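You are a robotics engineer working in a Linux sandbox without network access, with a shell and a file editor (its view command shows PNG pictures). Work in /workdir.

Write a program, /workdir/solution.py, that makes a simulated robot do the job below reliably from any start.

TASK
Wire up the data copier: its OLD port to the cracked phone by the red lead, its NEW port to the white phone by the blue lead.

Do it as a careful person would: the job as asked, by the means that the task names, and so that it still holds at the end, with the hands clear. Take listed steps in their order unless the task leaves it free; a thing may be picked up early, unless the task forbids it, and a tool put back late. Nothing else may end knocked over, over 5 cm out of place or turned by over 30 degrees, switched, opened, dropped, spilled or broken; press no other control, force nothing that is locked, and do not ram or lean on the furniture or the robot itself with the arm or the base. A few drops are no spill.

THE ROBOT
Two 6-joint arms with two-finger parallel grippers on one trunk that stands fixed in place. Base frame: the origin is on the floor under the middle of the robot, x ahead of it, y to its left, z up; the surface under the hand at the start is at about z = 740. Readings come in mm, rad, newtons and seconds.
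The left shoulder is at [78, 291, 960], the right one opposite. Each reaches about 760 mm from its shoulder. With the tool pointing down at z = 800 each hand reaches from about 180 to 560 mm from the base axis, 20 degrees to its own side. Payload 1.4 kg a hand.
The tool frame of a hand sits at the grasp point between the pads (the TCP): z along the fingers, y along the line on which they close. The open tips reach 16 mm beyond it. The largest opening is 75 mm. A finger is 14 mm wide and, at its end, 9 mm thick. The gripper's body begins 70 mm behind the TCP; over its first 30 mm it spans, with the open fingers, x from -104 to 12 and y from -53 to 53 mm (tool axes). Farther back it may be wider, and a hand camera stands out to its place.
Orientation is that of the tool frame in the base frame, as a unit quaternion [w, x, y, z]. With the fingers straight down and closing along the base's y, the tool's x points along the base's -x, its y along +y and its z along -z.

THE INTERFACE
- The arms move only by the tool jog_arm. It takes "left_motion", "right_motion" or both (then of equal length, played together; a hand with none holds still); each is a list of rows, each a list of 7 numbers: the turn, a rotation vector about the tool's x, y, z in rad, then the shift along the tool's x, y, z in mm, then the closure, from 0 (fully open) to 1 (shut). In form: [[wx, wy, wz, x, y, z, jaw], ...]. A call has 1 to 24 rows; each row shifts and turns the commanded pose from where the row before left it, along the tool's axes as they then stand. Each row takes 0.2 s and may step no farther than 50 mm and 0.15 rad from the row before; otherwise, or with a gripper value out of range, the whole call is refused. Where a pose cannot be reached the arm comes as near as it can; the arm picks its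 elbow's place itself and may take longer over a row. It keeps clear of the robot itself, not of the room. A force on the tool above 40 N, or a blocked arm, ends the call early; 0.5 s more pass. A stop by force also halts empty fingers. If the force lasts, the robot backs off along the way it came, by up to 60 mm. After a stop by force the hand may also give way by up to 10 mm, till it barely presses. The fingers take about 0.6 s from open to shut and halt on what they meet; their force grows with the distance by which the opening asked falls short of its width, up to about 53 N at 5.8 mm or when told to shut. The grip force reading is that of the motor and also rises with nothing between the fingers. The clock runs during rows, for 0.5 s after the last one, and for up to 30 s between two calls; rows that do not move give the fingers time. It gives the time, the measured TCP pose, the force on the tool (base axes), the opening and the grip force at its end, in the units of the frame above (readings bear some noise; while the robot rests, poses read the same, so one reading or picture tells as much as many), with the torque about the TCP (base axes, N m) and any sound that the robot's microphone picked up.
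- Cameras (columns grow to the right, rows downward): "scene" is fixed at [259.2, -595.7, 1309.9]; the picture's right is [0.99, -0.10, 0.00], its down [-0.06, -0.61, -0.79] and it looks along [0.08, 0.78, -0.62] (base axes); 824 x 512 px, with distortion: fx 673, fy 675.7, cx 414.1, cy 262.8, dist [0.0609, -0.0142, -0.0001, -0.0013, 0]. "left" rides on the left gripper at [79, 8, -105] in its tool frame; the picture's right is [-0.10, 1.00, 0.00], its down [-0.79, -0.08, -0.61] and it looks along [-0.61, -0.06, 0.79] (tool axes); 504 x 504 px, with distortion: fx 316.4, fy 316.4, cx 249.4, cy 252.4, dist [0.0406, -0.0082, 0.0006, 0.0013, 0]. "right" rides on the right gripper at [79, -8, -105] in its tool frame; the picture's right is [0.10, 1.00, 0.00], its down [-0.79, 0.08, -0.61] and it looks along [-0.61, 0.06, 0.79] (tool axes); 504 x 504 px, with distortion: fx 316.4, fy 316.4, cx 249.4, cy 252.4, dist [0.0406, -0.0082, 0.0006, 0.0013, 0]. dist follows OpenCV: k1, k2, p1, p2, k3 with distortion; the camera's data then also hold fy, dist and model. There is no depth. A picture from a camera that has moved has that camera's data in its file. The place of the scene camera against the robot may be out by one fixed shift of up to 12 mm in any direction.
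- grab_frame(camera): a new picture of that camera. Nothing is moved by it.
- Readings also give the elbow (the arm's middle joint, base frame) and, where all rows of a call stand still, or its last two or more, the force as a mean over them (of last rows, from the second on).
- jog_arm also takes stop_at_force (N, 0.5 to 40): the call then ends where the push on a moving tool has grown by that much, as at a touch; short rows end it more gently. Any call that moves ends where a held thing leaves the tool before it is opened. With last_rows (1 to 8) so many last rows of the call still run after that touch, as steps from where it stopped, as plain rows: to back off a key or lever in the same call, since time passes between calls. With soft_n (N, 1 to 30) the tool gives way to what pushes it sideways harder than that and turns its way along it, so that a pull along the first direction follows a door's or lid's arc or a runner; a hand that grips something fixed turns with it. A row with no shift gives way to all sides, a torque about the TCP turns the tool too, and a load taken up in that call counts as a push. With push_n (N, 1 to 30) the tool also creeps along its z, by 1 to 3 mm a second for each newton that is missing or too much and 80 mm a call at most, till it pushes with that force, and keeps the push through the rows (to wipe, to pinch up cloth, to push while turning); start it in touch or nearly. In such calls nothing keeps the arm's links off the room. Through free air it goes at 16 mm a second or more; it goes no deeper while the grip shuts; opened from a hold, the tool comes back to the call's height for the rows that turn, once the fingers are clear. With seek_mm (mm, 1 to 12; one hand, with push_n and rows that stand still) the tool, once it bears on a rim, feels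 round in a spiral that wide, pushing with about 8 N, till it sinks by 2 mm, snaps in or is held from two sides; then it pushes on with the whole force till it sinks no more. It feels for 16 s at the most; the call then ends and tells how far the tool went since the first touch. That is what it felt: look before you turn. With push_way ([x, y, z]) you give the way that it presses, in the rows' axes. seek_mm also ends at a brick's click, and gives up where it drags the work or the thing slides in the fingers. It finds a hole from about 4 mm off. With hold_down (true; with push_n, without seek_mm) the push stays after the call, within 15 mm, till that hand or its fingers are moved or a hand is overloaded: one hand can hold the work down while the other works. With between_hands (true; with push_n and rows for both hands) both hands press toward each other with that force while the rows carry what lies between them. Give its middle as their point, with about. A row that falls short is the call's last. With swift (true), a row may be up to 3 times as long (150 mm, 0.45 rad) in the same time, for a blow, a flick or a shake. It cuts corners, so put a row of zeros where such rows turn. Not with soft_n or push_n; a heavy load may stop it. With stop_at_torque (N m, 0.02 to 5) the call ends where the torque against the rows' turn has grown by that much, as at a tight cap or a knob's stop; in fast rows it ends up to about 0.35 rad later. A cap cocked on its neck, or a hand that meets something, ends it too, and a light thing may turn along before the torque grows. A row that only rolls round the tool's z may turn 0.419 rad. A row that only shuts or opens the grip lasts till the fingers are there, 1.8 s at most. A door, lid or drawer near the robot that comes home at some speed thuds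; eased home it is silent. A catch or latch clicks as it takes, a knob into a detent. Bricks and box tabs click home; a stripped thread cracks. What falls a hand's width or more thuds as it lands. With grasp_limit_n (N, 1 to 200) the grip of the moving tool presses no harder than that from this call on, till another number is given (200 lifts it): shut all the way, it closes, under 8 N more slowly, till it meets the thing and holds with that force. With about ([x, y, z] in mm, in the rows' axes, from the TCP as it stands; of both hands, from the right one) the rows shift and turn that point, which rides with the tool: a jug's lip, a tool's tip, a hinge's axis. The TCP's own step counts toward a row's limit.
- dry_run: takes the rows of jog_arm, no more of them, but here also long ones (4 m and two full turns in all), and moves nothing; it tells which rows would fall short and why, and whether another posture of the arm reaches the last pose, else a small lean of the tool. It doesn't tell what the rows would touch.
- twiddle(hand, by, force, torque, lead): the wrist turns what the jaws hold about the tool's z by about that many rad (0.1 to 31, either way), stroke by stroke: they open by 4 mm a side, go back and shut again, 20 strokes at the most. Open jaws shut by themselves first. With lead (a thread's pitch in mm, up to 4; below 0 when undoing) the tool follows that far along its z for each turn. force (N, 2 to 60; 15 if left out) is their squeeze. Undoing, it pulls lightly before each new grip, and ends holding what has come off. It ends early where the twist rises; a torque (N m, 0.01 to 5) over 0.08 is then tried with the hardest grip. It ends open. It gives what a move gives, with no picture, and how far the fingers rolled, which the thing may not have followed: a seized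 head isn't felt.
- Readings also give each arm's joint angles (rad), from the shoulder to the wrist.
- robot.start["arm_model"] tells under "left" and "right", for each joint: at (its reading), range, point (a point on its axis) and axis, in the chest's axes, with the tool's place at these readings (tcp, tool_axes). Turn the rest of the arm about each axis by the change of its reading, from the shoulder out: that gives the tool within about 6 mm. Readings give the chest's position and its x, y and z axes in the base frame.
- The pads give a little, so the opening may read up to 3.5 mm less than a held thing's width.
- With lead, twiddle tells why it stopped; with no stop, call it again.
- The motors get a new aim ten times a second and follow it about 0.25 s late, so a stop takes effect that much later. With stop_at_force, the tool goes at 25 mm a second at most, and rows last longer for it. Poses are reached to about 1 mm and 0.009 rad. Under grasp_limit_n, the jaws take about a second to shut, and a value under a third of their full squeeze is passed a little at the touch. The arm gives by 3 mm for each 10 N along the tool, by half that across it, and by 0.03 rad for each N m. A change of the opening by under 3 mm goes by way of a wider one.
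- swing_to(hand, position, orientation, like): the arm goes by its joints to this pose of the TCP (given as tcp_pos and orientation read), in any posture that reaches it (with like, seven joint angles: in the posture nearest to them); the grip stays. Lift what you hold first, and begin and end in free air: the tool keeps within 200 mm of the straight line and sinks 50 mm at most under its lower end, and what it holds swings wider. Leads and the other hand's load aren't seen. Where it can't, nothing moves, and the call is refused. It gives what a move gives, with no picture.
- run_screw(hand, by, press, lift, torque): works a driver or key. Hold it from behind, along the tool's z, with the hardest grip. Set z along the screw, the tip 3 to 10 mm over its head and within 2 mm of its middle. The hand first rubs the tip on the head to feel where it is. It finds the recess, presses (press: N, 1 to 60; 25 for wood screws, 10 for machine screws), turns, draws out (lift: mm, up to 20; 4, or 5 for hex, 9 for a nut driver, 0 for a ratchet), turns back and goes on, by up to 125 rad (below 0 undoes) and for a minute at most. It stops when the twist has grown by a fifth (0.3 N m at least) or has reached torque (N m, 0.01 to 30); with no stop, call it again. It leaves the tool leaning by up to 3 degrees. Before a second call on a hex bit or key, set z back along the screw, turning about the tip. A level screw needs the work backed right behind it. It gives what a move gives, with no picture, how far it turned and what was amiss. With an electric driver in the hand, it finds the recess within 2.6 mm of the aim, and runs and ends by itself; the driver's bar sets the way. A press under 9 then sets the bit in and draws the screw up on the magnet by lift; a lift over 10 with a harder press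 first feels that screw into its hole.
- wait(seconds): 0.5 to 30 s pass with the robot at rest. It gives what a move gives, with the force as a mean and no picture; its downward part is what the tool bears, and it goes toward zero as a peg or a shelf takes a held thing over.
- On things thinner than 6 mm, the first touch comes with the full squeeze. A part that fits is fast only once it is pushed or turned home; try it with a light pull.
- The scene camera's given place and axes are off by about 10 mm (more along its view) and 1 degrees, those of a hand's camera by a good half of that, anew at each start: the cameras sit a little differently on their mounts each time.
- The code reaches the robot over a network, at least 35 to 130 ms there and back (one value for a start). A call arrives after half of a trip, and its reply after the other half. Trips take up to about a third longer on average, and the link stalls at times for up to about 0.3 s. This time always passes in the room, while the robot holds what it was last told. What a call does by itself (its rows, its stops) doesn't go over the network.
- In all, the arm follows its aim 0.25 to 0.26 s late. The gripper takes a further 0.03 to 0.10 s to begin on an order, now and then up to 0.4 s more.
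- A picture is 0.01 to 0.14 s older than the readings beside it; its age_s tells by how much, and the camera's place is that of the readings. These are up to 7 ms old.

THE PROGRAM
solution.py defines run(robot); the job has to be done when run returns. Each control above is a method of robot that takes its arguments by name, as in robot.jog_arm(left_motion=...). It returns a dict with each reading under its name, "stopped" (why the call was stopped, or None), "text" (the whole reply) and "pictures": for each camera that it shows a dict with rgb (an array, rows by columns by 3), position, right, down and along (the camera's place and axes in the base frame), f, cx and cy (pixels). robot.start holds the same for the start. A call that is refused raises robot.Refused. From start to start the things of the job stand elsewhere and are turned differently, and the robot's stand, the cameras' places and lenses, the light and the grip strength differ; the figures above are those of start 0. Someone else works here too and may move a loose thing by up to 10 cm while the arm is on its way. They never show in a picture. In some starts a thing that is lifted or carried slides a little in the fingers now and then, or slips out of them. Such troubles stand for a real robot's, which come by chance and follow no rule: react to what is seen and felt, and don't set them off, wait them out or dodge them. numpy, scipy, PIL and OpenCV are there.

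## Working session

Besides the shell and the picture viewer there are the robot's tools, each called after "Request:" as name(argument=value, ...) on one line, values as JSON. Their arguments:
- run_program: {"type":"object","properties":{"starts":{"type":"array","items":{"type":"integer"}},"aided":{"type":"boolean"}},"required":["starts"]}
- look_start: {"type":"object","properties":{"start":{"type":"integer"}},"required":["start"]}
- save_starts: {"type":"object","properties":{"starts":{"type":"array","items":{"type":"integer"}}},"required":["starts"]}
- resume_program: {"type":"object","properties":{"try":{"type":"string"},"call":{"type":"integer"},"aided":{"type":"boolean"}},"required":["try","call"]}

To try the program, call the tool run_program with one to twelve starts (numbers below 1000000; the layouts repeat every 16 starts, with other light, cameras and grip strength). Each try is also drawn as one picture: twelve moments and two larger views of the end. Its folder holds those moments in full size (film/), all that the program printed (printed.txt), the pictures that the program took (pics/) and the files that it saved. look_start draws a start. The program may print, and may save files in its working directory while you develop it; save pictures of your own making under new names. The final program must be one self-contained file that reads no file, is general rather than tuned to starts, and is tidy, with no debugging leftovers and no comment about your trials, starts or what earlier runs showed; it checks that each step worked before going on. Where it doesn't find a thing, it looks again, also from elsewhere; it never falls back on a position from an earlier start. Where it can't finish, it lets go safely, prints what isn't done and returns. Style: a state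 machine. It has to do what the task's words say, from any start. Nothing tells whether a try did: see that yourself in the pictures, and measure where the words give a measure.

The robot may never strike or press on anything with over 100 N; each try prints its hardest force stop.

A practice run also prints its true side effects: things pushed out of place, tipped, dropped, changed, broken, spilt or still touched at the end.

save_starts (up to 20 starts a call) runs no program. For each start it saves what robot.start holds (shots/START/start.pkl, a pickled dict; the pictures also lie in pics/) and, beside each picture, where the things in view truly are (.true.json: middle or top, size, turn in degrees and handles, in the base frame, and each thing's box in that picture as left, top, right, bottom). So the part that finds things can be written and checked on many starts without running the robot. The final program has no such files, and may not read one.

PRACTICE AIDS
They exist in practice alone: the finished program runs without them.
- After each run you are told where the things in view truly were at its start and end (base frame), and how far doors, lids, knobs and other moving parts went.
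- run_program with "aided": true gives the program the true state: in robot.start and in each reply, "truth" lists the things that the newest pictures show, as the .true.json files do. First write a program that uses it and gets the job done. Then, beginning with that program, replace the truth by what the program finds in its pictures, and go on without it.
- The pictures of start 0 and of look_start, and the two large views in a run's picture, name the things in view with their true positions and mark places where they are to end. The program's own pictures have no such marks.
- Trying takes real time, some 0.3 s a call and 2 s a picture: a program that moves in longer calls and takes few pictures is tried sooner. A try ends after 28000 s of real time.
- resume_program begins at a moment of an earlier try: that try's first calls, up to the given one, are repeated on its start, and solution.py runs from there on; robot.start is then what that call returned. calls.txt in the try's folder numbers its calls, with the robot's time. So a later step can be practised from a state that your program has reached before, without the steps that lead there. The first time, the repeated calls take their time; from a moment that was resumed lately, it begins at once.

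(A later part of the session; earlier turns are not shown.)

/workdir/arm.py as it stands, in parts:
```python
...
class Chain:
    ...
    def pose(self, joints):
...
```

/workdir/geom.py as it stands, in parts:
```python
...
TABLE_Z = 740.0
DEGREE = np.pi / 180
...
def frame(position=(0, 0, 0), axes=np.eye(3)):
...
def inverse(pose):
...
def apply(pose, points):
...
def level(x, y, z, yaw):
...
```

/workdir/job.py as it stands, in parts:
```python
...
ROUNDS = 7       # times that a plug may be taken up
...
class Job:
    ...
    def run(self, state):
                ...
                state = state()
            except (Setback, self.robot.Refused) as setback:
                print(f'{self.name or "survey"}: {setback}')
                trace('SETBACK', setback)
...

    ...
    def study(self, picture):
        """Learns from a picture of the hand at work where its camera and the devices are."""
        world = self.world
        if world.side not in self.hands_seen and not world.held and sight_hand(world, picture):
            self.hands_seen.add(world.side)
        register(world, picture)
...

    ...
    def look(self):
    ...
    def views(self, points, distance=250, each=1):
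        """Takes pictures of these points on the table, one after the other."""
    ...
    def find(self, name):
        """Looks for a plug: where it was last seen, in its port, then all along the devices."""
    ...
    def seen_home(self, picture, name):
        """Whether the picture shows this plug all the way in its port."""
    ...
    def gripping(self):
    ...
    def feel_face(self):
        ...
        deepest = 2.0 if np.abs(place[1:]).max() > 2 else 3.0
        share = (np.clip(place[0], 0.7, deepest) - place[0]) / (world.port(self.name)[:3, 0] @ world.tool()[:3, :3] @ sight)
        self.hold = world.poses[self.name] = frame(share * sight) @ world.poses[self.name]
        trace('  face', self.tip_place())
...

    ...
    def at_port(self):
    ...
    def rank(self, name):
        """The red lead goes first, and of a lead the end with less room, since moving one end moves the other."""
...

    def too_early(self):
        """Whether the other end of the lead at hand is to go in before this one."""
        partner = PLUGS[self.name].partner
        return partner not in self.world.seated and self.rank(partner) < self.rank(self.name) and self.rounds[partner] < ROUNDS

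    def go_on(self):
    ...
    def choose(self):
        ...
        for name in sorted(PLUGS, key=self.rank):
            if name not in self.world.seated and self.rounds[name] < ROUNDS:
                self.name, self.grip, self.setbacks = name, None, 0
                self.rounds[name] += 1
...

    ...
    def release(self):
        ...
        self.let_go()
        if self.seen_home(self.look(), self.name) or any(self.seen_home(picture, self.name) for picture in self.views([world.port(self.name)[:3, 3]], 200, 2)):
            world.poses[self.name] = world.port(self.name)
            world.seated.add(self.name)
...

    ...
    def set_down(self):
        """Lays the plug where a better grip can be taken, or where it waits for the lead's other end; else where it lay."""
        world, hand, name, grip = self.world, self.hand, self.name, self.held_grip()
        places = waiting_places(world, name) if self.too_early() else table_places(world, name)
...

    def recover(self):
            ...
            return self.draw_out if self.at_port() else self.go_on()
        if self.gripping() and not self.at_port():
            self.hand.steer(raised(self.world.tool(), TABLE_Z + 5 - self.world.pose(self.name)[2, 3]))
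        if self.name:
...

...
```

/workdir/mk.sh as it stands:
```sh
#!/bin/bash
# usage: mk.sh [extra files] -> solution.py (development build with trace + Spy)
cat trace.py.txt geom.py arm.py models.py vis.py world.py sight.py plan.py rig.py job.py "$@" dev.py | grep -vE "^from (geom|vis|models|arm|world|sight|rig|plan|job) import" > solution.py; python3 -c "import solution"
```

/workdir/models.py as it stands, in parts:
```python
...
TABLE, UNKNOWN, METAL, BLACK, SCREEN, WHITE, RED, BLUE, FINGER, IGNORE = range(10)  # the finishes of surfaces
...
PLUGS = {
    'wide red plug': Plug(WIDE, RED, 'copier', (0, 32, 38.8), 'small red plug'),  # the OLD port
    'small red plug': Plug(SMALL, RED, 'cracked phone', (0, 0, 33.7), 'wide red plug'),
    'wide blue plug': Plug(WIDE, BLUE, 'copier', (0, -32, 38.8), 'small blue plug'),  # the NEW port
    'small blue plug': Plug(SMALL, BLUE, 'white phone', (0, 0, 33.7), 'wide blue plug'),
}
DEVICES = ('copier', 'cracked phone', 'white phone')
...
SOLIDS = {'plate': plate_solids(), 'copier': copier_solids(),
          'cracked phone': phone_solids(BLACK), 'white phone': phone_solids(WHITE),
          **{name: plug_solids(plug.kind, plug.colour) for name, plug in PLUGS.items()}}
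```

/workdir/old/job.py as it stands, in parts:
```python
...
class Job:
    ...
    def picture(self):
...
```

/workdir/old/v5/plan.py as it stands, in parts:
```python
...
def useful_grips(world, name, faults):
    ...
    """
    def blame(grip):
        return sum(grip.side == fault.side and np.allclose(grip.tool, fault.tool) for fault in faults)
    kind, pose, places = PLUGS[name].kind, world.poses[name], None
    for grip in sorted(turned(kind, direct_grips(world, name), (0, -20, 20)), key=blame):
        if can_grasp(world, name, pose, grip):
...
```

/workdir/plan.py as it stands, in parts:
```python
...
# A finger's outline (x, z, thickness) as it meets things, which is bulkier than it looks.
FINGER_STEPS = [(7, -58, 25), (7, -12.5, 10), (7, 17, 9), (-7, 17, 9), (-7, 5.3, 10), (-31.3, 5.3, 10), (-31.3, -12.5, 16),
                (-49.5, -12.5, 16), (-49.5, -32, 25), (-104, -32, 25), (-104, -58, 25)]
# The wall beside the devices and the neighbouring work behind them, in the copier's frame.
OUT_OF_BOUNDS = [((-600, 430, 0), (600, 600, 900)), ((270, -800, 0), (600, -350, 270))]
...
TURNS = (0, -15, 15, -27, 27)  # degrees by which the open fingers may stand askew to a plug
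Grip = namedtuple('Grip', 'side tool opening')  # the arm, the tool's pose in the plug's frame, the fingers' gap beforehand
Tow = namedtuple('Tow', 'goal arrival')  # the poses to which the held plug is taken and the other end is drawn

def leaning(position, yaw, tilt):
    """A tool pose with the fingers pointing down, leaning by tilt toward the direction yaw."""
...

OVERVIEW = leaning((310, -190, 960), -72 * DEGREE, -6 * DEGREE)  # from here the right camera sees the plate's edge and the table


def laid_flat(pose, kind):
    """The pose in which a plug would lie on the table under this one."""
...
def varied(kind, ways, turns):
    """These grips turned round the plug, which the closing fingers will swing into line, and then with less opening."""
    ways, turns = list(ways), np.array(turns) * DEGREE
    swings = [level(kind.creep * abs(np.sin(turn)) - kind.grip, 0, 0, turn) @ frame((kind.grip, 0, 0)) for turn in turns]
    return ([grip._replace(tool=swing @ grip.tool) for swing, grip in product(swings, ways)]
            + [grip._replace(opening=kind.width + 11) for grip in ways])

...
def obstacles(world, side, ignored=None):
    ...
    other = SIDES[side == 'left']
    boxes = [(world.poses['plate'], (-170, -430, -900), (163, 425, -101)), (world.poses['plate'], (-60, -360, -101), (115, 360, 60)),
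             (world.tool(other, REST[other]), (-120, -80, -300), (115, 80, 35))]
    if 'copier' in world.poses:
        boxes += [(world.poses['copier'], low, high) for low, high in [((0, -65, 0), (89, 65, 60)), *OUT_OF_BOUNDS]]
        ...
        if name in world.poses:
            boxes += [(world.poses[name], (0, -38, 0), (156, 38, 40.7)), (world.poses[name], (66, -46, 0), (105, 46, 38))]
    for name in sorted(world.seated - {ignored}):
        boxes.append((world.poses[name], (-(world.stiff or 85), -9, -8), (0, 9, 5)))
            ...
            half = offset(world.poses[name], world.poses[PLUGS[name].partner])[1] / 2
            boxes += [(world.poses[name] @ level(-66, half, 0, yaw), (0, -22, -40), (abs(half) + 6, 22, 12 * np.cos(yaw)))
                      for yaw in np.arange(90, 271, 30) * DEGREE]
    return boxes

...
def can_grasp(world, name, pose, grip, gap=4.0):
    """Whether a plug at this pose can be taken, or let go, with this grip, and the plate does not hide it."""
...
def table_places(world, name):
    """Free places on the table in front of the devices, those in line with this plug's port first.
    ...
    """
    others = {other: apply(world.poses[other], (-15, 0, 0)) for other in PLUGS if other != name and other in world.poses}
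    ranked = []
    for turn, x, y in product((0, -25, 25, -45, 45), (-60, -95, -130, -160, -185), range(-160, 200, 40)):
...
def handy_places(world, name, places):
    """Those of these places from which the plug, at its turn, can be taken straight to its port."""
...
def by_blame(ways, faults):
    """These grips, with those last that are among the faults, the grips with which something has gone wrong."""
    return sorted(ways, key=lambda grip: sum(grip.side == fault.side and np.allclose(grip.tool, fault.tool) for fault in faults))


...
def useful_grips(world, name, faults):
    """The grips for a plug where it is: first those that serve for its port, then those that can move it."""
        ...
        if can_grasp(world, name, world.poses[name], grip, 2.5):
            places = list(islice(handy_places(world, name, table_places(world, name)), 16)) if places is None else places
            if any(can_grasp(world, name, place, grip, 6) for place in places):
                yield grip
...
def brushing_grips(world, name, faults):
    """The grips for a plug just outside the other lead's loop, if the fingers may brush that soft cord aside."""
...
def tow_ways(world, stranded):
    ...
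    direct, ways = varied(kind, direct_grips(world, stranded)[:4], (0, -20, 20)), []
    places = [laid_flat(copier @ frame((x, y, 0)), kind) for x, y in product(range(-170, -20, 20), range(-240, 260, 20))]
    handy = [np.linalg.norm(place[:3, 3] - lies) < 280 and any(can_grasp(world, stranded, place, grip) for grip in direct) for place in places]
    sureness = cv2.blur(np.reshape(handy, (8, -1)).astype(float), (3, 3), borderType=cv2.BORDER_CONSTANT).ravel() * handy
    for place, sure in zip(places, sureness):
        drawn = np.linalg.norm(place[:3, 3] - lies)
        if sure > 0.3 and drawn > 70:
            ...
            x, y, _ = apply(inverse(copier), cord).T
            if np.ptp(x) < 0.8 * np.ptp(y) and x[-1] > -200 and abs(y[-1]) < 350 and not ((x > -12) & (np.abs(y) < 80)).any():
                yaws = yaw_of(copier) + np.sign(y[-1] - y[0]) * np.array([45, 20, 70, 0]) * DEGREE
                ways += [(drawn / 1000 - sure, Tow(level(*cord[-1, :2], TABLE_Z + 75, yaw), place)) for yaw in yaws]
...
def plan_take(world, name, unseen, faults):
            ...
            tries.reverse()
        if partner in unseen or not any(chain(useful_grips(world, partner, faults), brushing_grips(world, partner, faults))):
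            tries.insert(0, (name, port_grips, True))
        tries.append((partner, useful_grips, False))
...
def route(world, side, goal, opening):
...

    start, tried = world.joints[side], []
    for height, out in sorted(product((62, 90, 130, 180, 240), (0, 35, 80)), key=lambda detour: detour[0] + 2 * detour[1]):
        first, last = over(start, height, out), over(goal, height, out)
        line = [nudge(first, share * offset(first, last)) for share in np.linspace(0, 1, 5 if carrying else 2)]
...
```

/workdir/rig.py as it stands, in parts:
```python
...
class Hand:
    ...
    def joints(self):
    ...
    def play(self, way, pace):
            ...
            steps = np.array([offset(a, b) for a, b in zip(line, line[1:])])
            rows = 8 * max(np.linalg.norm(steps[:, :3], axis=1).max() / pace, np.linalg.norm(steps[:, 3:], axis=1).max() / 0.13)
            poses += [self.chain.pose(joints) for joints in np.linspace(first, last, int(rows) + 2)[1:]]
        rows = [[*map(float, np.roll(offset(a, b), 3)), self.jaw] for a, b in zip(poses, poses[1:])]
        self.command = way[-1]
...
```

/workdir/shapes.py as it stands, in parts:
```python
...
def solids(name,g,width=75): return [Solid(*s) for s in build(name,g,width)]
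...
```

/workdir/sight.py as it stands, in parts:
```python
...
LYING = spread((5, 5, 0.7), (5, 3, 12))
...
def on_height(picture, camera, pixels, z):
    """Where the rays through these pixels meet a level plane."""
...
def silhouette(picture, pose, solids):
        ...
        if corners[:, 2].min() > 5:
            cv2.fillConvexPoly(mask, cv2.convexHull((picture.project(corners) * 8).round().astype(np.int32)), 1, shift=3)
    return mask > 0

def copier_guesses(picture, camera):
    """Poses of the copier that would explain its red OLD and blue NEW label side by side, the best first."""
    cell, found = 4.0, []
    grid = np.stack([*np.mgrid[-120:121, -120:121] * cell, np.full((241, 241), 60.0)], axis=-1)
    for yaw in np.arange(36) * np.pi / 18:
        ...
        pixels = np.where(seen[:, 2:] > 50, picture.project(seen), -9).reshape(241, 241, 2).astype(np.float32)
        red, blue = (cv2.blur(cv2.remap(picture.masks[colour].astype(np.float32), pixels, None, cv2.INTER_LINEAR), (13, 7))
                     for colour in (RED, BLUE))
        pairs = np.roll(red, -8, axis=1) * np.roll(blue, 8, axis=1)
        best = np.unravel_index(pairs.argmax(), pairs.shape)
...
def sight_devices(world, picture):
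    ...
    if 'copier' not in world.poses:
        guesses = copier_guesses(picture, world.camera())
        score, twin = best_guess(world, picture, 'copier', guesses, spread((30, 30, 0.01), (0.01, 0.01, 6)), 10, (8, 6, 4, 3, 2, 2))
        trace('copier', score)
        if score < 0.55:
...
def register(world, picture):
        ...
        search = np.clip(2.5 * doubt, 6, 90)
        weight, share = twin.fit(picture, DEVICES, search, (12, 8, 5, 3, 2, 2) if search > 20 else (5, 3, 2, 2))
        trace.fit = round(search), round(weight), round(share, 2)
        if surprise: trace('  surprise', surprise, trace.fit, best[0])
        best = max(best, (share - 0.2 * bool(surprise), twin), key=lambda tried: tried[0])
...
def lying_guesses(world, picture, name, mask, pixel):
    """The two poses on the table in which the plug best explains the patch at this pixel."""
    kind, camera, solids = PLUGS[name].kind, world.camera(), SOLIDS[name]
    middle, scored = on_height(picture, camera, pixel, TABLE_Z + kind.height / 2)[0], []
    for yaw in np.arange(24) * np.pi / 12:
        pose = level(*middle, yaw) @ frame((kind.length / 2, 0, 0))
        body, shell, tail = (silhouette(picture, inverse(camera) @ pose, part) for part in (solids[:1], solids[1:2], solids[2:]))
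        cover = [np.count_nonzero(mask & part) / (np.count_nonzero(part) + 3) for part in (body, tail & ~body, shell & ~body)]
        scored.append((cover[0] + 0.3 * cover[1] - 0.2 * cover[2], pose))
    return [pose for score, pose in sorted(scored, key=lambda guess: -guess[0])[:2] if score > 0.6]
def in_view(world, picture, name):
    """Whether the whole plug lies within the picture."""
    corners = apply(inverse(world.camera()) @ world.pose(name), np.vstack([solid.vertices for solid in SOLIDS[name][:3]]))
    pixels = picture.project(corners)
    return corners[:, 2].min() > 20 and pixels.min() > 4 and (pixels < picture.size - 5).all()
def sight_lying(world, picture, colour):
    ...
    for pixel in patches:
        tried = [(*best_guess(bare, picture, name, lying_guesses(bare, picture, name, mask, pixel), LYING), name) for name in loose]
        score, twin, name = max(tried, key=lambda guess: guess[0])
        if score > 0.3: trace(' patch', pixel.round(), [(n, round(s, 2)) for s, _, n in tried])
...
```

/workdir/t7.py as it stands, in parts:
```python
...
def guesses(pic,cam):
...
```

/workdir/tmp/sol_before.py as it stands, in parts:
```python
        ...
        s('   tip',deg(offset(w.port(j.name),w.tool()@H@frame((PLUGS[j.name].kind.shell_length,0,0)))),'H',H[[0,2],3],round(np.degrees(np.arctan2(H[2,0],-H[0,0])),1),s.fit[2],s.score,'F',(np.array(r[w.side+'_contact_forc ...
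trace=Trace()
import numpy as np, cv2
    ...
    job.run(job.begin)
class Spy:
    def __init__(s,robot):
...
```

```bash
cd /workdir && cat > tmp/wrap.py <<'EOF'
def sub(f, a, b):
    s = open(f).read()
    assert s.count(a) == 1, (f, a, s.count(a))
    open(f, 'w').write(s.replace(a, b))

f='sight.py'
sub(f,"""            cv2.fillConvexPoly(mask, cv2.convexHull((picture.project(corners) * 8).round().astype(np.int32)), 1, shift=3)
""","""            hull = cv2.convexHull((picture.project(corners) * 8).round().astype(np.int32))
            cv2.fillConvexPoly(mask, hull, 1, shift=3)
""")
sub(f,"""    cell, found = 4.0, []
""","""    cell, found, masks = 4.0, [], [picture.masks[colour].astype(np.float32) for colour in (RED, BLUE)]
""")
sub(f,"""        red, blue = (cv2.blur(cv2.remap(picture.masks[colour].astype(np.float32), pixels, None, cv2.INTER_LINEAR), (13, 7))
                     for colour in (RED, BLUE))
""","""        red, blue = (cv2.blur(cv2.remap(mask, pixels, None, cv2.INTER_LINEAR), (13, 7)) for mask in masks)
""")
sub(f,"""        guesses = copier_guesses(picture, world.camera())
        score, twin = best_guess(world, picture, 'copier', guesses, spread((30, 30, 0.01), (0.01, 0.01, 6)), 10, (8, 6, 4, 3, 2, 2))
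""","""        guesses, sigma = copier_guesses(picture, world.camera()), spread((30, 30, 0.01), (0.01, 0.01, 6))
        score, twin = best_guess(world, picture, 'copier', guesses, sigma, 10, (8, 6, 4, 3, 2, 2))
""")
sub(f,"""    kind, camera, solids = PLUGS[name].kind, world.camera(), SOLIDS[name]
    middle, scored = on_height(picture, camera, pixel, TABLE_Z + kind.height / 2)[0], []
""","""    kind, camera, solids = PLUGS[name].kind, world.camera(), SOLIDS[name]
    middle, scored = on_height(picture, camera, pixel, TABLE_Z + kind.height / 2)[0], []
    parts = solids[:1], solids[1:2], solids[2:]
""")
sub(f,"""        body, shell, tail = (silhouette(picture, inverse(camera) @ pose, part) for part in (solids[:1], solids[1:2], solids[2:]))
        cover = [np.count_nonzero(mask & part) / (np.count_nonzero(part) + 3) for part in (body, tail & ~body, shell & ~body)]
""","""        body, shell, tail = (silhouette(picture, inverse(camera) @ pose, part) for part in parts)
        areas = body, tail & ~body, shell & ~body
        cover = [np.count_nonzero(mask & area) / (np.count_nonzero(area) + 3) for area in areas]
""")
sub(f,"""    corners = apply(inverse(world.camera()) @ world.pose(name), np.vstack([solid.vertices for solid in SOLIDS[name][:3]]))
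""","""    vertices = np.vstack([solid.vertices for solid in SOLIDS[name][:3]])
    corners = apply(inverse(world.camera()) @ world.pose(name), vertices)
""")
sub(f,"""        tried = [(*best_guess(bare, picture, name, lying_guesses(bare, picture, name, mask, pixel), LYING), name) for name in loose]
""","""        guesses = {name: lying_guesses(bare, picture, name, mask, pixel) for name in loose}
        tried = [(*best_guess(bare, picture, name, poses, LYING), name) for name, poses in guesses.items()]
""")

f='plan.py'
sub(f,"""FINGER_STEPS = [(7, -58, 25), (7, -12.5, 10), (7, 17, 9), (-7, 17, 9), (-7, 5.3, 10), (-31.3, 5.3, 10), (-31.3, -12.5, 16),
                (-49.5, -12.5, 16), (-49.5, -32, 25), (-104, -32, 25), (-104, -58, 25)]
""","""FINGER_STEPS = [(7, -58, 25), (7, -12.5, 10), (7, 17, 9), (-7, 17, 9), (-7, 5.3, 10), (-31.3, 5.3, 10),
                (-31.3, -12.5, 16), (-49.5, -12.5, 16), (-49.5, -32, 25), (-104, -32, 25), (-104, -58, 25)]
""")
sub(f,"""Grip = namedtuple('Grip', 'side tool opening')  # the arm, the tool's pose in the plug's frame, the fingers' gap beforehand
""","""
Grip = namedtuple('Grip', 'side tool opening')  # the arm, the tool's pose in the plug's frame, the open fingers' gap
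""")
sub(f,"""OVERVIEW = leaning((310, -190, 960), -72 * DEGREE, -6 * DEGREE)  # from here the right camera sees the plate's edge and the table
""","""# From this tool pose the right camera sees both the table and the edge of the arms' plate.
OVERVIEW = leaning((310, -190, 960), -72 * DEGREE, -6 * DEGREE)
""")
sub(f,"""    ways, turns = list(ways), np.array(turns) * DEGREE
    swings = [level(kind.creep * abs(np.sin(turn)) - kind.grip, 0, 0, turn) @ frame((kind.grip, 0, 0)) for turn in turns]
""","""    ways = list(ways)
    swings = [level(kind.creep * abs(np.sin(turn)) - kind.grip, 0, 0, turn) @ frame((kind.grip, 0, 0))
              for turn in np.array(turns) * DEGREE]
""")
sub(f,"""    boxes = [(world.poses['plate'], (-170, -430, -900), (163, 425, -101)), (world.poses['plate'], (-60, -360, -101), (115, 360, 60)),
""","""    boxes = [(world.poses['plate'], (-170, -430, -900), (163, 425, -101)),
             (world.poses['plate'], (-60, -360, -101), (115, 360, 60)),
""")
sub(f,"""            boxes += [(world.poses[name], (0, -38, 0), (156, 38, 40.7)), (world.poses[name], (66, -46, 0), (105, 46, 38))]
""","""            boxes.append((world.poses[name], (0, -38, 0), (156, 38, 40.7)))
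            boxes.append((world.poses[name], (66, -46, 0), (105, 46, 38)))
""")
sub(f,"""            boxes += [(world.poses[name] @ level(-66, half, 0, yaw), (0, -22, -40), (abs(half) + 6, 22, 12 * np.cos(yaw)))
                      for yaw in np.arange(90, 271, 30) * DEGREE]
""","""            for yaw in np.arange(90, 271, 30) * DEGREE:
                spoke = world.poses[name] @ level(-66, half, 0, yaw)
                boxes.append((spoke, (0, -22, -40), (abs(half) + 6, 22, 12 * np.cos(yaw))))
""")
sub(f,"""    others = {other: apply(world.poses[other], (-15, 0, 0)) for other in PLUGS if other != name and other in world.poses}
""","""    others = {other: apply(pose, (-15, 0, 0)) for other, pose in world.poses.items() if other in set(PLUGS) - {name}}
""")
sub(f,"""    return sorted(ways, key=lambda grip: sum(grip.side == fault.side and np.allclose(grip.tool, fault.tool) for fault in faults))
""","""    def blame(grip):
        return sum(grip.side == fault.side and np.allclose(grip.tool, fault.tool) for fault in faults)
    return sorted(ways, key=blame)
""")
sub(f,"""            places = list(islice(handy_places(world, name, table_places(world, name)), 16)) if places is None else places
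""","""            if places is None:
                places = list(islice(handy_places(world, name, table_places(world, name)), 16))
""")
sub(f,"""    places = [laid_flat(copier @ frame((x, y, 0)), kind) for x, y in product(range(-170, -20, 20), range(-240, 260, 20))]
    handy = [np.linalg.norm(place[:3, 3] - lies) < 280 and any(can_grasp(world, stranded, place, grip) for grip in direct) for place in places]
    sureness = cv2.blur(np.reshape(handy, (8, -1)).astype(float), (3, 3), borderType=cv2.BORDER_CONSTANT).ravel() * handy
    for place, sure in zip(places, sureness):
""","""    xs, ys = range(-170, -20, 20), range(-240, 260, 20)
    places = [laid_flat(copier @ frame((x, y, 0)), kind) for x, y in product(xs, ys)]
    handy = [np.linalg.norm(place[:3, 3] - lies) < 280
             and any(can_grasp(world, stranded, place, grip) for grip in direct) for place in places]
    handy = np.reshape(handy, (len(xs), len(ys))).astype(float)
    sureness = handy * cv2.blur(handy, (3, 3), borderType=cv2.BORDER_CONSTANT)
    for place, sure in zip(places, sureness.ravel()):
""")
sub(f,"""            if np.ptp(x) < 0.8 * np.ptp(y) and x[-1] > -200 and abs(y[-1]) < 350 and not ((x > -12) & (np.abs(y) < 80)).any():
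""","""            fouls = ((x > -12) & (np.abs(y) < 80)).any()
            if np.ptp(x) < 0.8 * np.ptp(y) and x[-1] > -200 and abs(y[-1]) < 350 and not fouls:
""")
sub(f,"""        if partner in unseen or not any(chain(useful_grips(world, partner, faults), brushing_grips(world, partner, faults))):
""","""        sources = useful_grips, brushing_grips
        if partner in unseen or not any(any(source(world, partner, faults)) for source in sources):
""")
sub(f,"""    start, tried = world.joints[side], []
    for height, out in sorted(product((62, 90, 130, 180, 240), (0, 35, 80)), key=lambda detour: detour[0] + 2 * detour[1]):
""","""    start, tried, detours = world.joints[side], [], product((62, 90, 130, 180, 240), (0, 35, 80))
    for height, out in sorted(detours, key=lambda detour: detour[0] + 2 * detour[1]):
""")

f='rig.py'
sub(f,"""            rows = 8 * max(np.linalg.norm(steps[:, :3], axis=1).max() / pace, np.linalg.norm(steps[:, 3:], axis=1).max() / 0.13)
            poses += [self.chain.pose(joints) for joints in np.linspace(first, last, int(rows) + 2)[1:]]
""","""            shift, turn = np.linalg.norm(steps.reshape(-1, 2, 3), axis=2).max(0)
            count = int(len(steps) * max(shift / pace, turn / 0.13))
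            poses += [self.chain.pose(joints) for joints in np.linspace(first, last, count + 2)[1:]]
""")

f='job.py'
sub(f,"""        share = (np.clip(place[0], 0.7, deepest) - place[0]) / (world.port(self.name)[:3, 0] @ world.tool()[:3, :3] @ sight)
""","""        inward = world.port(self.name)[:3, 0] @ world.tool()[:3, :3]
        share = (np.clip(place[0], 0.7, deepest) - place[0]) / (inward @ sight)
""")
sub(f,"""        return partner not in self.world.seated and self.rank(partner) < self.rank(self.name) and self.rounds[partner] < ROUNDS
""","""        return self.pending(partner) and self.rank(partner) < self.rank(self.name)
""")
sub(f,"""    def too_early(self):
""","""    def pending(self, name):
        return name not in self.world.seated and self.rounds[name] < ROUNDS

    def too_early(self):
""")
sub(f,"""            if name not in self.world.seated and self.rounds[name] < ROUNDS:
""","""            if self.pending(name):
""")
sub(f,"""        world = self.world
        unseen = [end for end in (PLUGS[self.name].partner, self.name) if end not in world.seated and not self.find(end)]
""","""        world, ends = self.world, (PLUGS[self.name].partner, self.name)
        unseen = [end for end in ends if end not in world.seated and not self.find(end)]
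""")
sub(f,"""        if self.seen_home(self.look(), self.name) or any(self.seen_home(picture, self.name) for picture in self.views([world.port(self.name)[:3, 3]], 200, 2)):
""","""        pictures = chain([self.look()], self.views([world.port(self.name)[:3, 3]], 200, 2))
        if any(self.seen_home(picture, self.name) for picture in pictures):
""")
sub(f,'''        """Lays the plug where a better grip can be taken, or where it waits for the lead's other end; else where it lay."""
''','''        """Lays the plug down for a better grip, or to wait for the lead's other end; failing that, where it lay."""
''')
EOF
python3 tmp/wrap.py && awk 'length>120 && !/trace/ {print FILENAME":"FNR": "$0}' geom.py arm.py models.py vis.py world.py sight.py plan.py rig.py job.py; ./mk.sh; cat off.py; cat t42.py; cat ev.sh; ls runs | tail -30
```

```text
import glob,sys
from solution import *
def replay(run,right_first=True):
    """Yields (picture index, world, picture) with the camera registered, for a logged run."""
    L=pickle.load(open(glob.glob(f'/workdir/runs/{run}*')[0]+'/log.pkl','rb'));st=L[0][1];w=World(st);k=0
    for s in SIDES[::-1]:
        w.side=s;p=Picture(st['pictures'][s]);sight_hand(w,p)
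        if right_first:
            register(w,p);sight_devices(w,p);yield 0,w,p
    for n,r in L[1:]:
        if n=='jog_arm':w.follow('left' if 'left_motion' in r['args'] else 'right',r)
        if n=='grab_frame':
            k+=1;s=r['args']['camera']
            if s=='scene':continue
            w.side=s;p=Picture(r['pictures'][s]);register(w,p)
            if not all(d in w.poses for d in DEVICES):sight_devices(w,p)
            yield k,w,p
def draw(p,sc=1):
    im=p.rgb[:,:,::-1].clip(0,255).astype(np.uint8).copy();im=cv2.resize(im,None,fx=sc,fy=sc)
    pts,e,sure=trace.last
    for (u,v),a,b in zip(pts['pixel'],e,sure):cv2.circle(im,(int(sc*(u+.5)),int(sc*(v+.5))),1,(0,255,0) if abs(a)<1 and b>.3 else (0,0,255),-1)
    return im
LY=pickle.load(open('tmp/layouts2.pkl','rb'))
def at(run,call):
    """World (from the last state snapshot, following the joints and registering) and picture at this grab_frame call."""
    d=f'/workdir/runs/{run}';L=pickle.load(open(d+'/log.pkl','rb'));S=pickle.load(open(d+'/states.pkl','rb'))
    c0=max(c for c in S if c<call);j,_=thaw2(S[c0]);w=j.world
    for i in range(c0+1,call+1):
        n,r=L[i]
        if n=='jog_arm':w.follow('left' if 'left_motion' in r['args'] else 'right',r)
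        if n=='grab_frame':
            w.side=r['args']['camera'];p=Picture(r['pictures'][w.side])
            if i<call:register(w,p)
    return j,w,p
# plan_take at saved states: RUN:call:name
from off import *
import sys,time
def gs(g):
    if g is None:return 'none'
    T=g.tool;return f"{g.side[0]}{round(np.degrees(np.arcsin(-T[2,0])))}/{round(np.degrees(np.arctan2(-T[0,1],T[1,1])))}/o{g.opening}"
for a in sys.argv[1:]:
    run,call,n=a.split(':');n={'w':'wide ','s':'small '}[n[0]]+{'r':'red','b':'blue'}[n[1]]+' plug'
    S=pickle.load(open(f'runs/{run}/states.pkl','rb'));c=min(k for k in S if k>=int(call));j,st=thaw2(S[c]);w=j.world;t0=time.time()
    cf=lambda P:deg(offset(w.poses['copier'],P))[[0,1,5]].round()
    e,g,T=plan_take(w,n,[],[]);print(a,st,cf(w.poses[n]),cf(w.poses[PLUGS[n].partner]),'->',e,gs(g),T and (cf(T.goal),cf(T.arrival)),round(time.time()-t0),flush=True)
#!/bin/bash
# key events of a run
for d in runs/$1$([[ $1 == *start* ]] || echo "*"); do echo "== $d"; grep -E "${2:-SETBACK|STATE (tow|set_down|recover|draw|inspect)|grip |!!|plate|home|slid|surprise|not reg|END|lay at|tow to}" $d/dev.txt | grep -v "STATE tow" | cut -c1-150 | sed -E 's/np.float64//g'; done
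024_start4
024_start5
024_start6
024_start8
025_start13
025_start6
025_start8
026_start5
026_start6
026_start8
027_start37
027_start38
027_start40
027_start48
027_start49
027_start51
028_start1122
028_start1284
028_start1453
028_start1615
028_start167
028_start329
028_start490
028_start651
028_start812
028_start974
029_start2006
029_start2009
029_start2013
029_start2016
```

```bash
cd /workdir && cat > rep.py <<'EOF'
# replays a logged run against a build: rep.py FILE RUN ; compares the commanded motions with the logged ones
import sys,pickle,importlib.util,numpy as np,time,io,contextlib
spec=importlib.util.spec_from_file_location('m',sys.argv[1]);m=importlib.util.module_from_spec(spec);spec.loader.exec_module(m)
L=pickle.load(open(f'/workdir/runs/{sys.argv[2]}/log.pkl','rb'))
class Diverged(BaseException):pass
class R:
    start=L[0][1];i=0;worst=[]
    class Refused(Exception):pass
    def __getattr__(s,n):
        def call(**k):
            s.i+=1
            if s.i>=len(L):raise Diverged(f'log ended')
            name,r=L[s.i]
            if name!=n or set(k)!=set(r['args']):raise Diverged(f'call {s.i}: {n} {list(k)} vs {name} {list(r["args"])}')
            if n=='jog_arm':
                (key,rows),=k.items();a,b=np.array(rows),np.array(r['args'][key])
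                s.worst.append((round(float(np.abs(a[:,3:6].sum(0)-b[:,3:6].sum(0)).max()),2),s.i,len(a),len(b)))
            return r
        return call
r=R();t=time.process_time();out=io.StringIO()
try:
    with contextlib.redirect_stdout(out):getattr(m,'plain_run',m.run)(r)
    end='finished'
except Diverged as e:end=str(e)
print(sys.argv[1],sys.argv[2],end,r.i,'of',len(L)-1,'cpu',round(time.process_time()-t),'worst',sorted(r.worst)[::-1][:5],out.getvalue().strip().split('\n')[-1][:80])
EOF
export OMP_NUM_THREADS=1 OPENBLAS_NUM_THREADS=1
(for r in 028_start167 028_start1284 028_start1122; do python3 rep.py tmp/sol_before.py $r; done > tmp/r1.txt 2>&1 &
for r in 028_start167 028_start1284 028_start1122; do python3 rep.py solution.py $r; done > tmp/r2.txt 2>&1; wait); cat tmp/r1.txt tmp/r2.txt
```

```text
Traceback (most recent call last):
  File "/workdir/rep.py", line 22, in <module>
    with contextlib.redirect_stdout(out):getattr(m,'plain_run',m.run)(r)
                                         ~~~~~~~~~~~~~~~~~~~~~~~~~~~~^^^
  File "/workdir/tmp/sol_before.py", line 1631, in run
    job.run(job.begin)
    ~~~~~~~^^^^^^^^^^^
  File "/workdir/tmp/sol_before.py", line 1231, in run
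    state = state()
  File "/workdir/tmp/sol_before.py", line 1478, in grasp
    self.watch(must_see=True)
    ~~~~~~~~~~^^^^^^^^^^^^^^^
  File "/workdir/tmp/sol_before.py", line 1317, in watch
    trace.held(self)
    ~~~~~~~~~~^^^^^^
  File "/workdir/tmp/sol_before.py", line 24, in held
    w=j.world;H=w.poses[j.name];r=s.spy.last
                                  ^^^^^^^^^^
AttributeError: 'NoneType' object has no attribute 'last'
Traceback (most recent call last):
  File "/workdir/rep.py", line 22, in <module>
    with contextlib.redirect_stdout(out):getattr(m,'plain_run',m.run)(r)
                                         ~~~~~~~~~~~~~~~~~~~~~~~~~~~~^^^
  File "/workdir/tmp/sol_before.py", line 1631, in run
    job.run(job.begin)
    ~~~~~~~^^^^^^^^^^^
  File "/workdir/tmp/sol_before.py", line 1231, in run
    state = state()
  File "/workdir/tmp/sol_before.py", line 1478, in grasp
    self.watch(must_see=True)
    ~~~~~~~~~~^^^^^^^^^^^^^^^
  File "/workdir/tmp/sol_before.py", line 1317, in watch
    trace.held(self)
    ~~~~~~~~~~^^^^^^
  File "/workdir/tmp/sol_before.py", line 24, in held
    w=j.world;H=w.poses[j.name];r=s.spy.last
                                  ^^^^^^^^^^
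AttributeError: 'NoneType' object has no attribute 'last'
Traceback (most recent call last):
  File "/workdir/rep.py", line 22, in <module>
    with contextlib.redirect_stdout(out):getattr(m,'plain_run',m.run)(r)
                                         ~~~~~~~~~~~~~~~~~~~~~~~~~~~~^^^
  File "/workdir/tmp/sol_before.py", line 1631, in run
    job.run(job.begin)
    ~~~~~~~^^^^^^^^^^^
  File "/workdir/tmp/sol_before.py", line 1231, in run
    state = state()
  File "/workdir/tmp/sol_before.py", line 1478, in grasp
    self.watch(must_see=True)
    ~~~~~~~~~~^^^^^^^^^^^^^^^
  File "/workdir/tmp/sol_before.py", line 1317, in watch
    trace.held(self)
    ~~~~~~~~~~^^^^^^
  File "/workdir/tmp/sol_before.py", line 24, in held
    w=j.world;H=w.poses[j.name];r=s.spy.last
                                  ^^^^^^^^^^
AttributeError: 'NoneType' object has no attribute 'last'
Traceback (most recent call last):
  File "/workdir/rep.py", line 22, in <module>
    with contextlib.redirect_stdout(out):getattr(m,'plain_run',m.run)(r)
                                         ~~~~~~~~~~~~~~~~~~~~~~~~~~~~^^^
  File "/workdir/solution.py", line 1700, in run
    job.run(job.begin)
    ~~~~~~~^^^^^^^^^^^
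  File "/workdir/solution.py", line 1295, in run
    state = state()
  File "/workdir/solution.py", line 1546, in grasp
    self.watch(must_see=True)
    ~~~~~~~~~~^^^^^^^^^^^^^^^
  File "/workdir/solution.py", line 1381, in watch
    trace.held(self)
    ~~~~~~~~~~^^^^^^
  File "/workdir/solution.py", line 24, in held
    w=j.world;H=w.poses[j.name];r=s.spy.last
                                  ^^^^^^^^^^
AttributeError: 'NoneType' object has no attribute 'last'
Traceback (most recent call last):
  File "/workdir/rep.py", line 22, in <module>
    with contextlib.redirect_stdout(out):getattr(m,'plain_run',m.run)(r)
                                         ~~~~~~~~~~~~~~~~~~~~~~~~~~~~^^^
  File "/workdir/solution.py", line 1700, in run
    job.run(job.begin)
    ~~~~~~~^^^^^^^^^^^
  File "/workdir/solution.py", line 1295, in run
    state = state()
  File "/workdir/solution.py", line 1546, in grasp
    self.watch(must_see=True)
    ~~~~~~~~~~^^^^^^^^^^^^^^^
  File "/workdir/solution.py", line 1381, in watch
    trace.held(self)
    ~~~~~~~~~~^^^^^^
  File "/workdir/solution.py", line 24, in held
    w=j.world;H=w.poses[j.name];r=s.spy.last
                                  ^^^^^^^^^^
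AttributeError: 'NoneType' object has no attribute 'last'
Traceback (most recent call last):
  File "/workdir/rep.py", line 22, in <module>
    with contextlib.redirect_stdout(out):getattr(m,'plain_run',m.run)(r)
                                         ~~~~~~~~~~~~~~~~~~~~~~~~~~~~^^^
  File "/workdir/solution.py", line 1700, in run
    job.run(job.begin)
    ~~~~~~~^^^^^^^^^^^
  File "/workdir/solution.py", line 1295, in run
    state = state()
  File "/workdir/solution.py", line 1546, in grasp
    self.watch(must_see=True)
    ~~~~~~~~~~^^^^^^^^^^^^^^^
  File "/workdir/solution.py", line 1381, in watch
    trace.held(self)
    ~~~~~~~~~~^^^^^^
  File "/workdir/solution.py", line 24, in held
    w=j.world;H=w.poses[j.name];r=s.spy.last
                                  ^^^^^^^^^^
AttributeError: 'NoneType' object has no attribute 'last'
```

```bash
cd /workdir && cat > head.txt <<'EOF'
"""Wires up the data copier: OLD port to the cracked phone by the red lead, NEW port to the white phone by the blue.

The hand cameras find the copier, the phones and the plugs by fitting the outlines of their shapes, and these same
fits tell where the arms truly are. A state machine (Job) then takes each plug, guides it to its port by sight and
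touch, rocks it home and checks it by sound, by a light pull and by sight. Lengths are in mm and angles in rad; a
pose is a 4 x 4 matrix.
"""
import copy
from collections import namedtuple
from functools import lru_cache
from itertools import chain, islice, product

import cv2
import numpy as np
from scipy.spatial import ConvexHull
from scipy.spatial.transform import Rotation as Rot
EOF
cat > final.py <<'EOF'
# builds the final program: final.py [OUT]
import re,sys,ast
parts=[('geom','Poses'),('arm','The arms\' kinematics'),('models','The shapes of the things'),('vis','Outlines in pictures'),
       ('world','What is known of the world'),('sight','Finding things'),('plan','Planning grips and ways'),('rig','Moving an arm'),('job','The job')]
out=open('head.txt').read().rstrip('\n')+'\n'
for f,title in parts:
    lines=[l for l in open(f+'.py').read().split('\n') if not re.match(r'^\s*(if .*: )?trace\b',l) and not re.match(r'^(from|import) ',l)]
    out+=f"\n\n# {'-'*4} {title} {'-'*(112-len(title))}\n\n"+'\n'.join(lines).strip('\n')+'\n'
open(sys.argv[1] if len(sys.argv)>1 else 'solution.py','w').write(out)
tree=ast.parse(out)
loads={n.id for n in ast.walk(tree) if isinstance(n,ast.Name) and isinstance(n.ctx,ast.Load)}|{n.attr for n in ast.walk(tree) if isinstance(n,ast.Attribute) and isinstance(n.ctx,ast.Load)}
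for n in ast.walk(tree):
    if isinstance(n,(ast.FunctionDef,ast.ClassDef)) and n.name not in loads and n.name not in('run','__init__'):print('unused def',n.name)
    if isinstance(n,ast.Attribute) and isinstance(n.ctx,ast.Store) and n.attr not in loads:print('unused attr',n.attr)
    if isinstance(n,ast.Name) and isinstance(n.ctx,ast.Store) and n.id not in loads and n.id!='_':print('unused name',n.id,n.lineno)
    if isinstance(n,ast.FunctionDef):
        used={m.id for m in ast.walk(n) if isinstance(m,ast.Name) and isinstance(m.ctx,ast.Load)}
        for v in {m.id for m in ast.walk(n) if isinstance(m,ast.Name) and isinstance(m.ctx,ast.Store)}|{a.arg for a in n.args.args}:
            if v not in used and v not in('_','self'):print('unused local',n.name,v)
print('trace' in out,max(map(len,out.split('\n'))),out.count('\n'),'lines')
EOF
python3 final.py tmp/final.py
python3 - <<'EOF'
import re
s=open('/workdir/tmp/sol_before.py').read()
s=s[s.index('trace=Trace()')+14:s.index('class Spy:')]
open('/workdir/tmp/before_plain.py','w').write('\n'.join(l for l in s.split('\n') if not re.match(r'^\s*(if .*: )?trace\b',l)))
EOF
export OMP_NUM_THREADS=1 OPENBLAS_NUM_THREADS=1
(for r in 028_start167 028_start1284 028_start1122; do python3 rep.py tmp/before_plain.py $r; done > tmp/r1.txt 2>&1 &
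for r in 028_start167 028_start1284 028_start1122; do python3 rep.py tmp/final.py $r; done > tmp/r2.txt 2>&1; wait); tail -n 12 tmp/r1.txt tmp/r2.txt
```

```text
unused local register weight
False 120 1679 lines
==> tmp/r1.txt <==
tmp/before_plain.py 028_start167 log ended 176 of 175 cpu 72 worst [(484.49, 175, 11, 17), (1.52, 77, 13, 13), (1.28, 75, 11, 1), (0.0, 173, 9, 9), (0.0, 171, 10, 10)] 
tmp/before_plain.py 028_start1284 log ended 261 of 260 cpu 151 worst [(28.7, 157, 4, 4), (26.36, 155, 11, 4), (2.55, 153, 11, 1), (2.34, 151, 11, 1), (0.0, 260, 1, 1)] small blue plug: the tip did not find the port
tmp/before_plain.py 028_start1122 log ended 227 of 226 cpu 142 worst [(465.9, 226, 11, 18), (0.0, 224, 9, 9), (0.0, 222, 10, 10), (0.0, 220, 10, 10), (0.0, 218, 7, 7)] 

==> tmp/r2.txt <==
tmp/final.py 028_start167 log ended 176 of 175 cpu 73 worst [(484.49, 175, 11, 17), (1.52, 77, 13, 13), (1.28, 75, 11, 1), (0.0, 173, 9, 9), (0.0, 171, 10, 10)] 
tmp/final.py 028_start1284 log ended 261 of 260 cpu 147 worst [(28.7, 157, 4, 4), (26.36, 155, 11, 4), (2.55, 153, 11, 1), (2.34, 151, 11, 1), (0.0, 260, 1, 1)] small blue plug: the tip did not find the port
tmp/final.py 028_start1122 log ended 227 of 226 cpu 141 worst [(465.9, 226, 11, 18), (0.0, 224, 9, 9), (0.0, 222, 10, 10), (0.0, 220, 10, 10), (0.0, 218, 7, 7)] 
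```

```bash
cd /workdir && cat > tmp/e.py <<'EOF'
exec(open('tmp/wrap.py').read().split("f='sight.py'")[0])
sub('sight.py',"""        weight, share = twin.fit(picture, DEVICES, search, (12, 8, 5, 3, 2, 2) if search > 20 else (5, 3, 2, 2))
        trace.fit = round(search), round(weight), round(share, 2)
""","""        share = twin.fit(picture, DEVICES, search, (12, 8, 5, 3, 2, 2) if search > 20 else (5, 3, 2, 2))[1]
        trace.fit = round(search), 0, round(share, 2)
""")
sub('job.py',"""            except (Setback, self.robot.Refused) as setback:
""","""            except Exception as setback:  # a failed check, a refused call or a fit that broke down
""")
sub('job.py',"""        if self.gripping() and not self.at_port():
""","""        if self.gripping() and self.setbacks < 8 and not self.at_port():
""")
EOF
python3 tmp/e.py && python3 final.py tmp/final.py && ./mk.sh fault.py
```

```text
False 120 1679 lines
```

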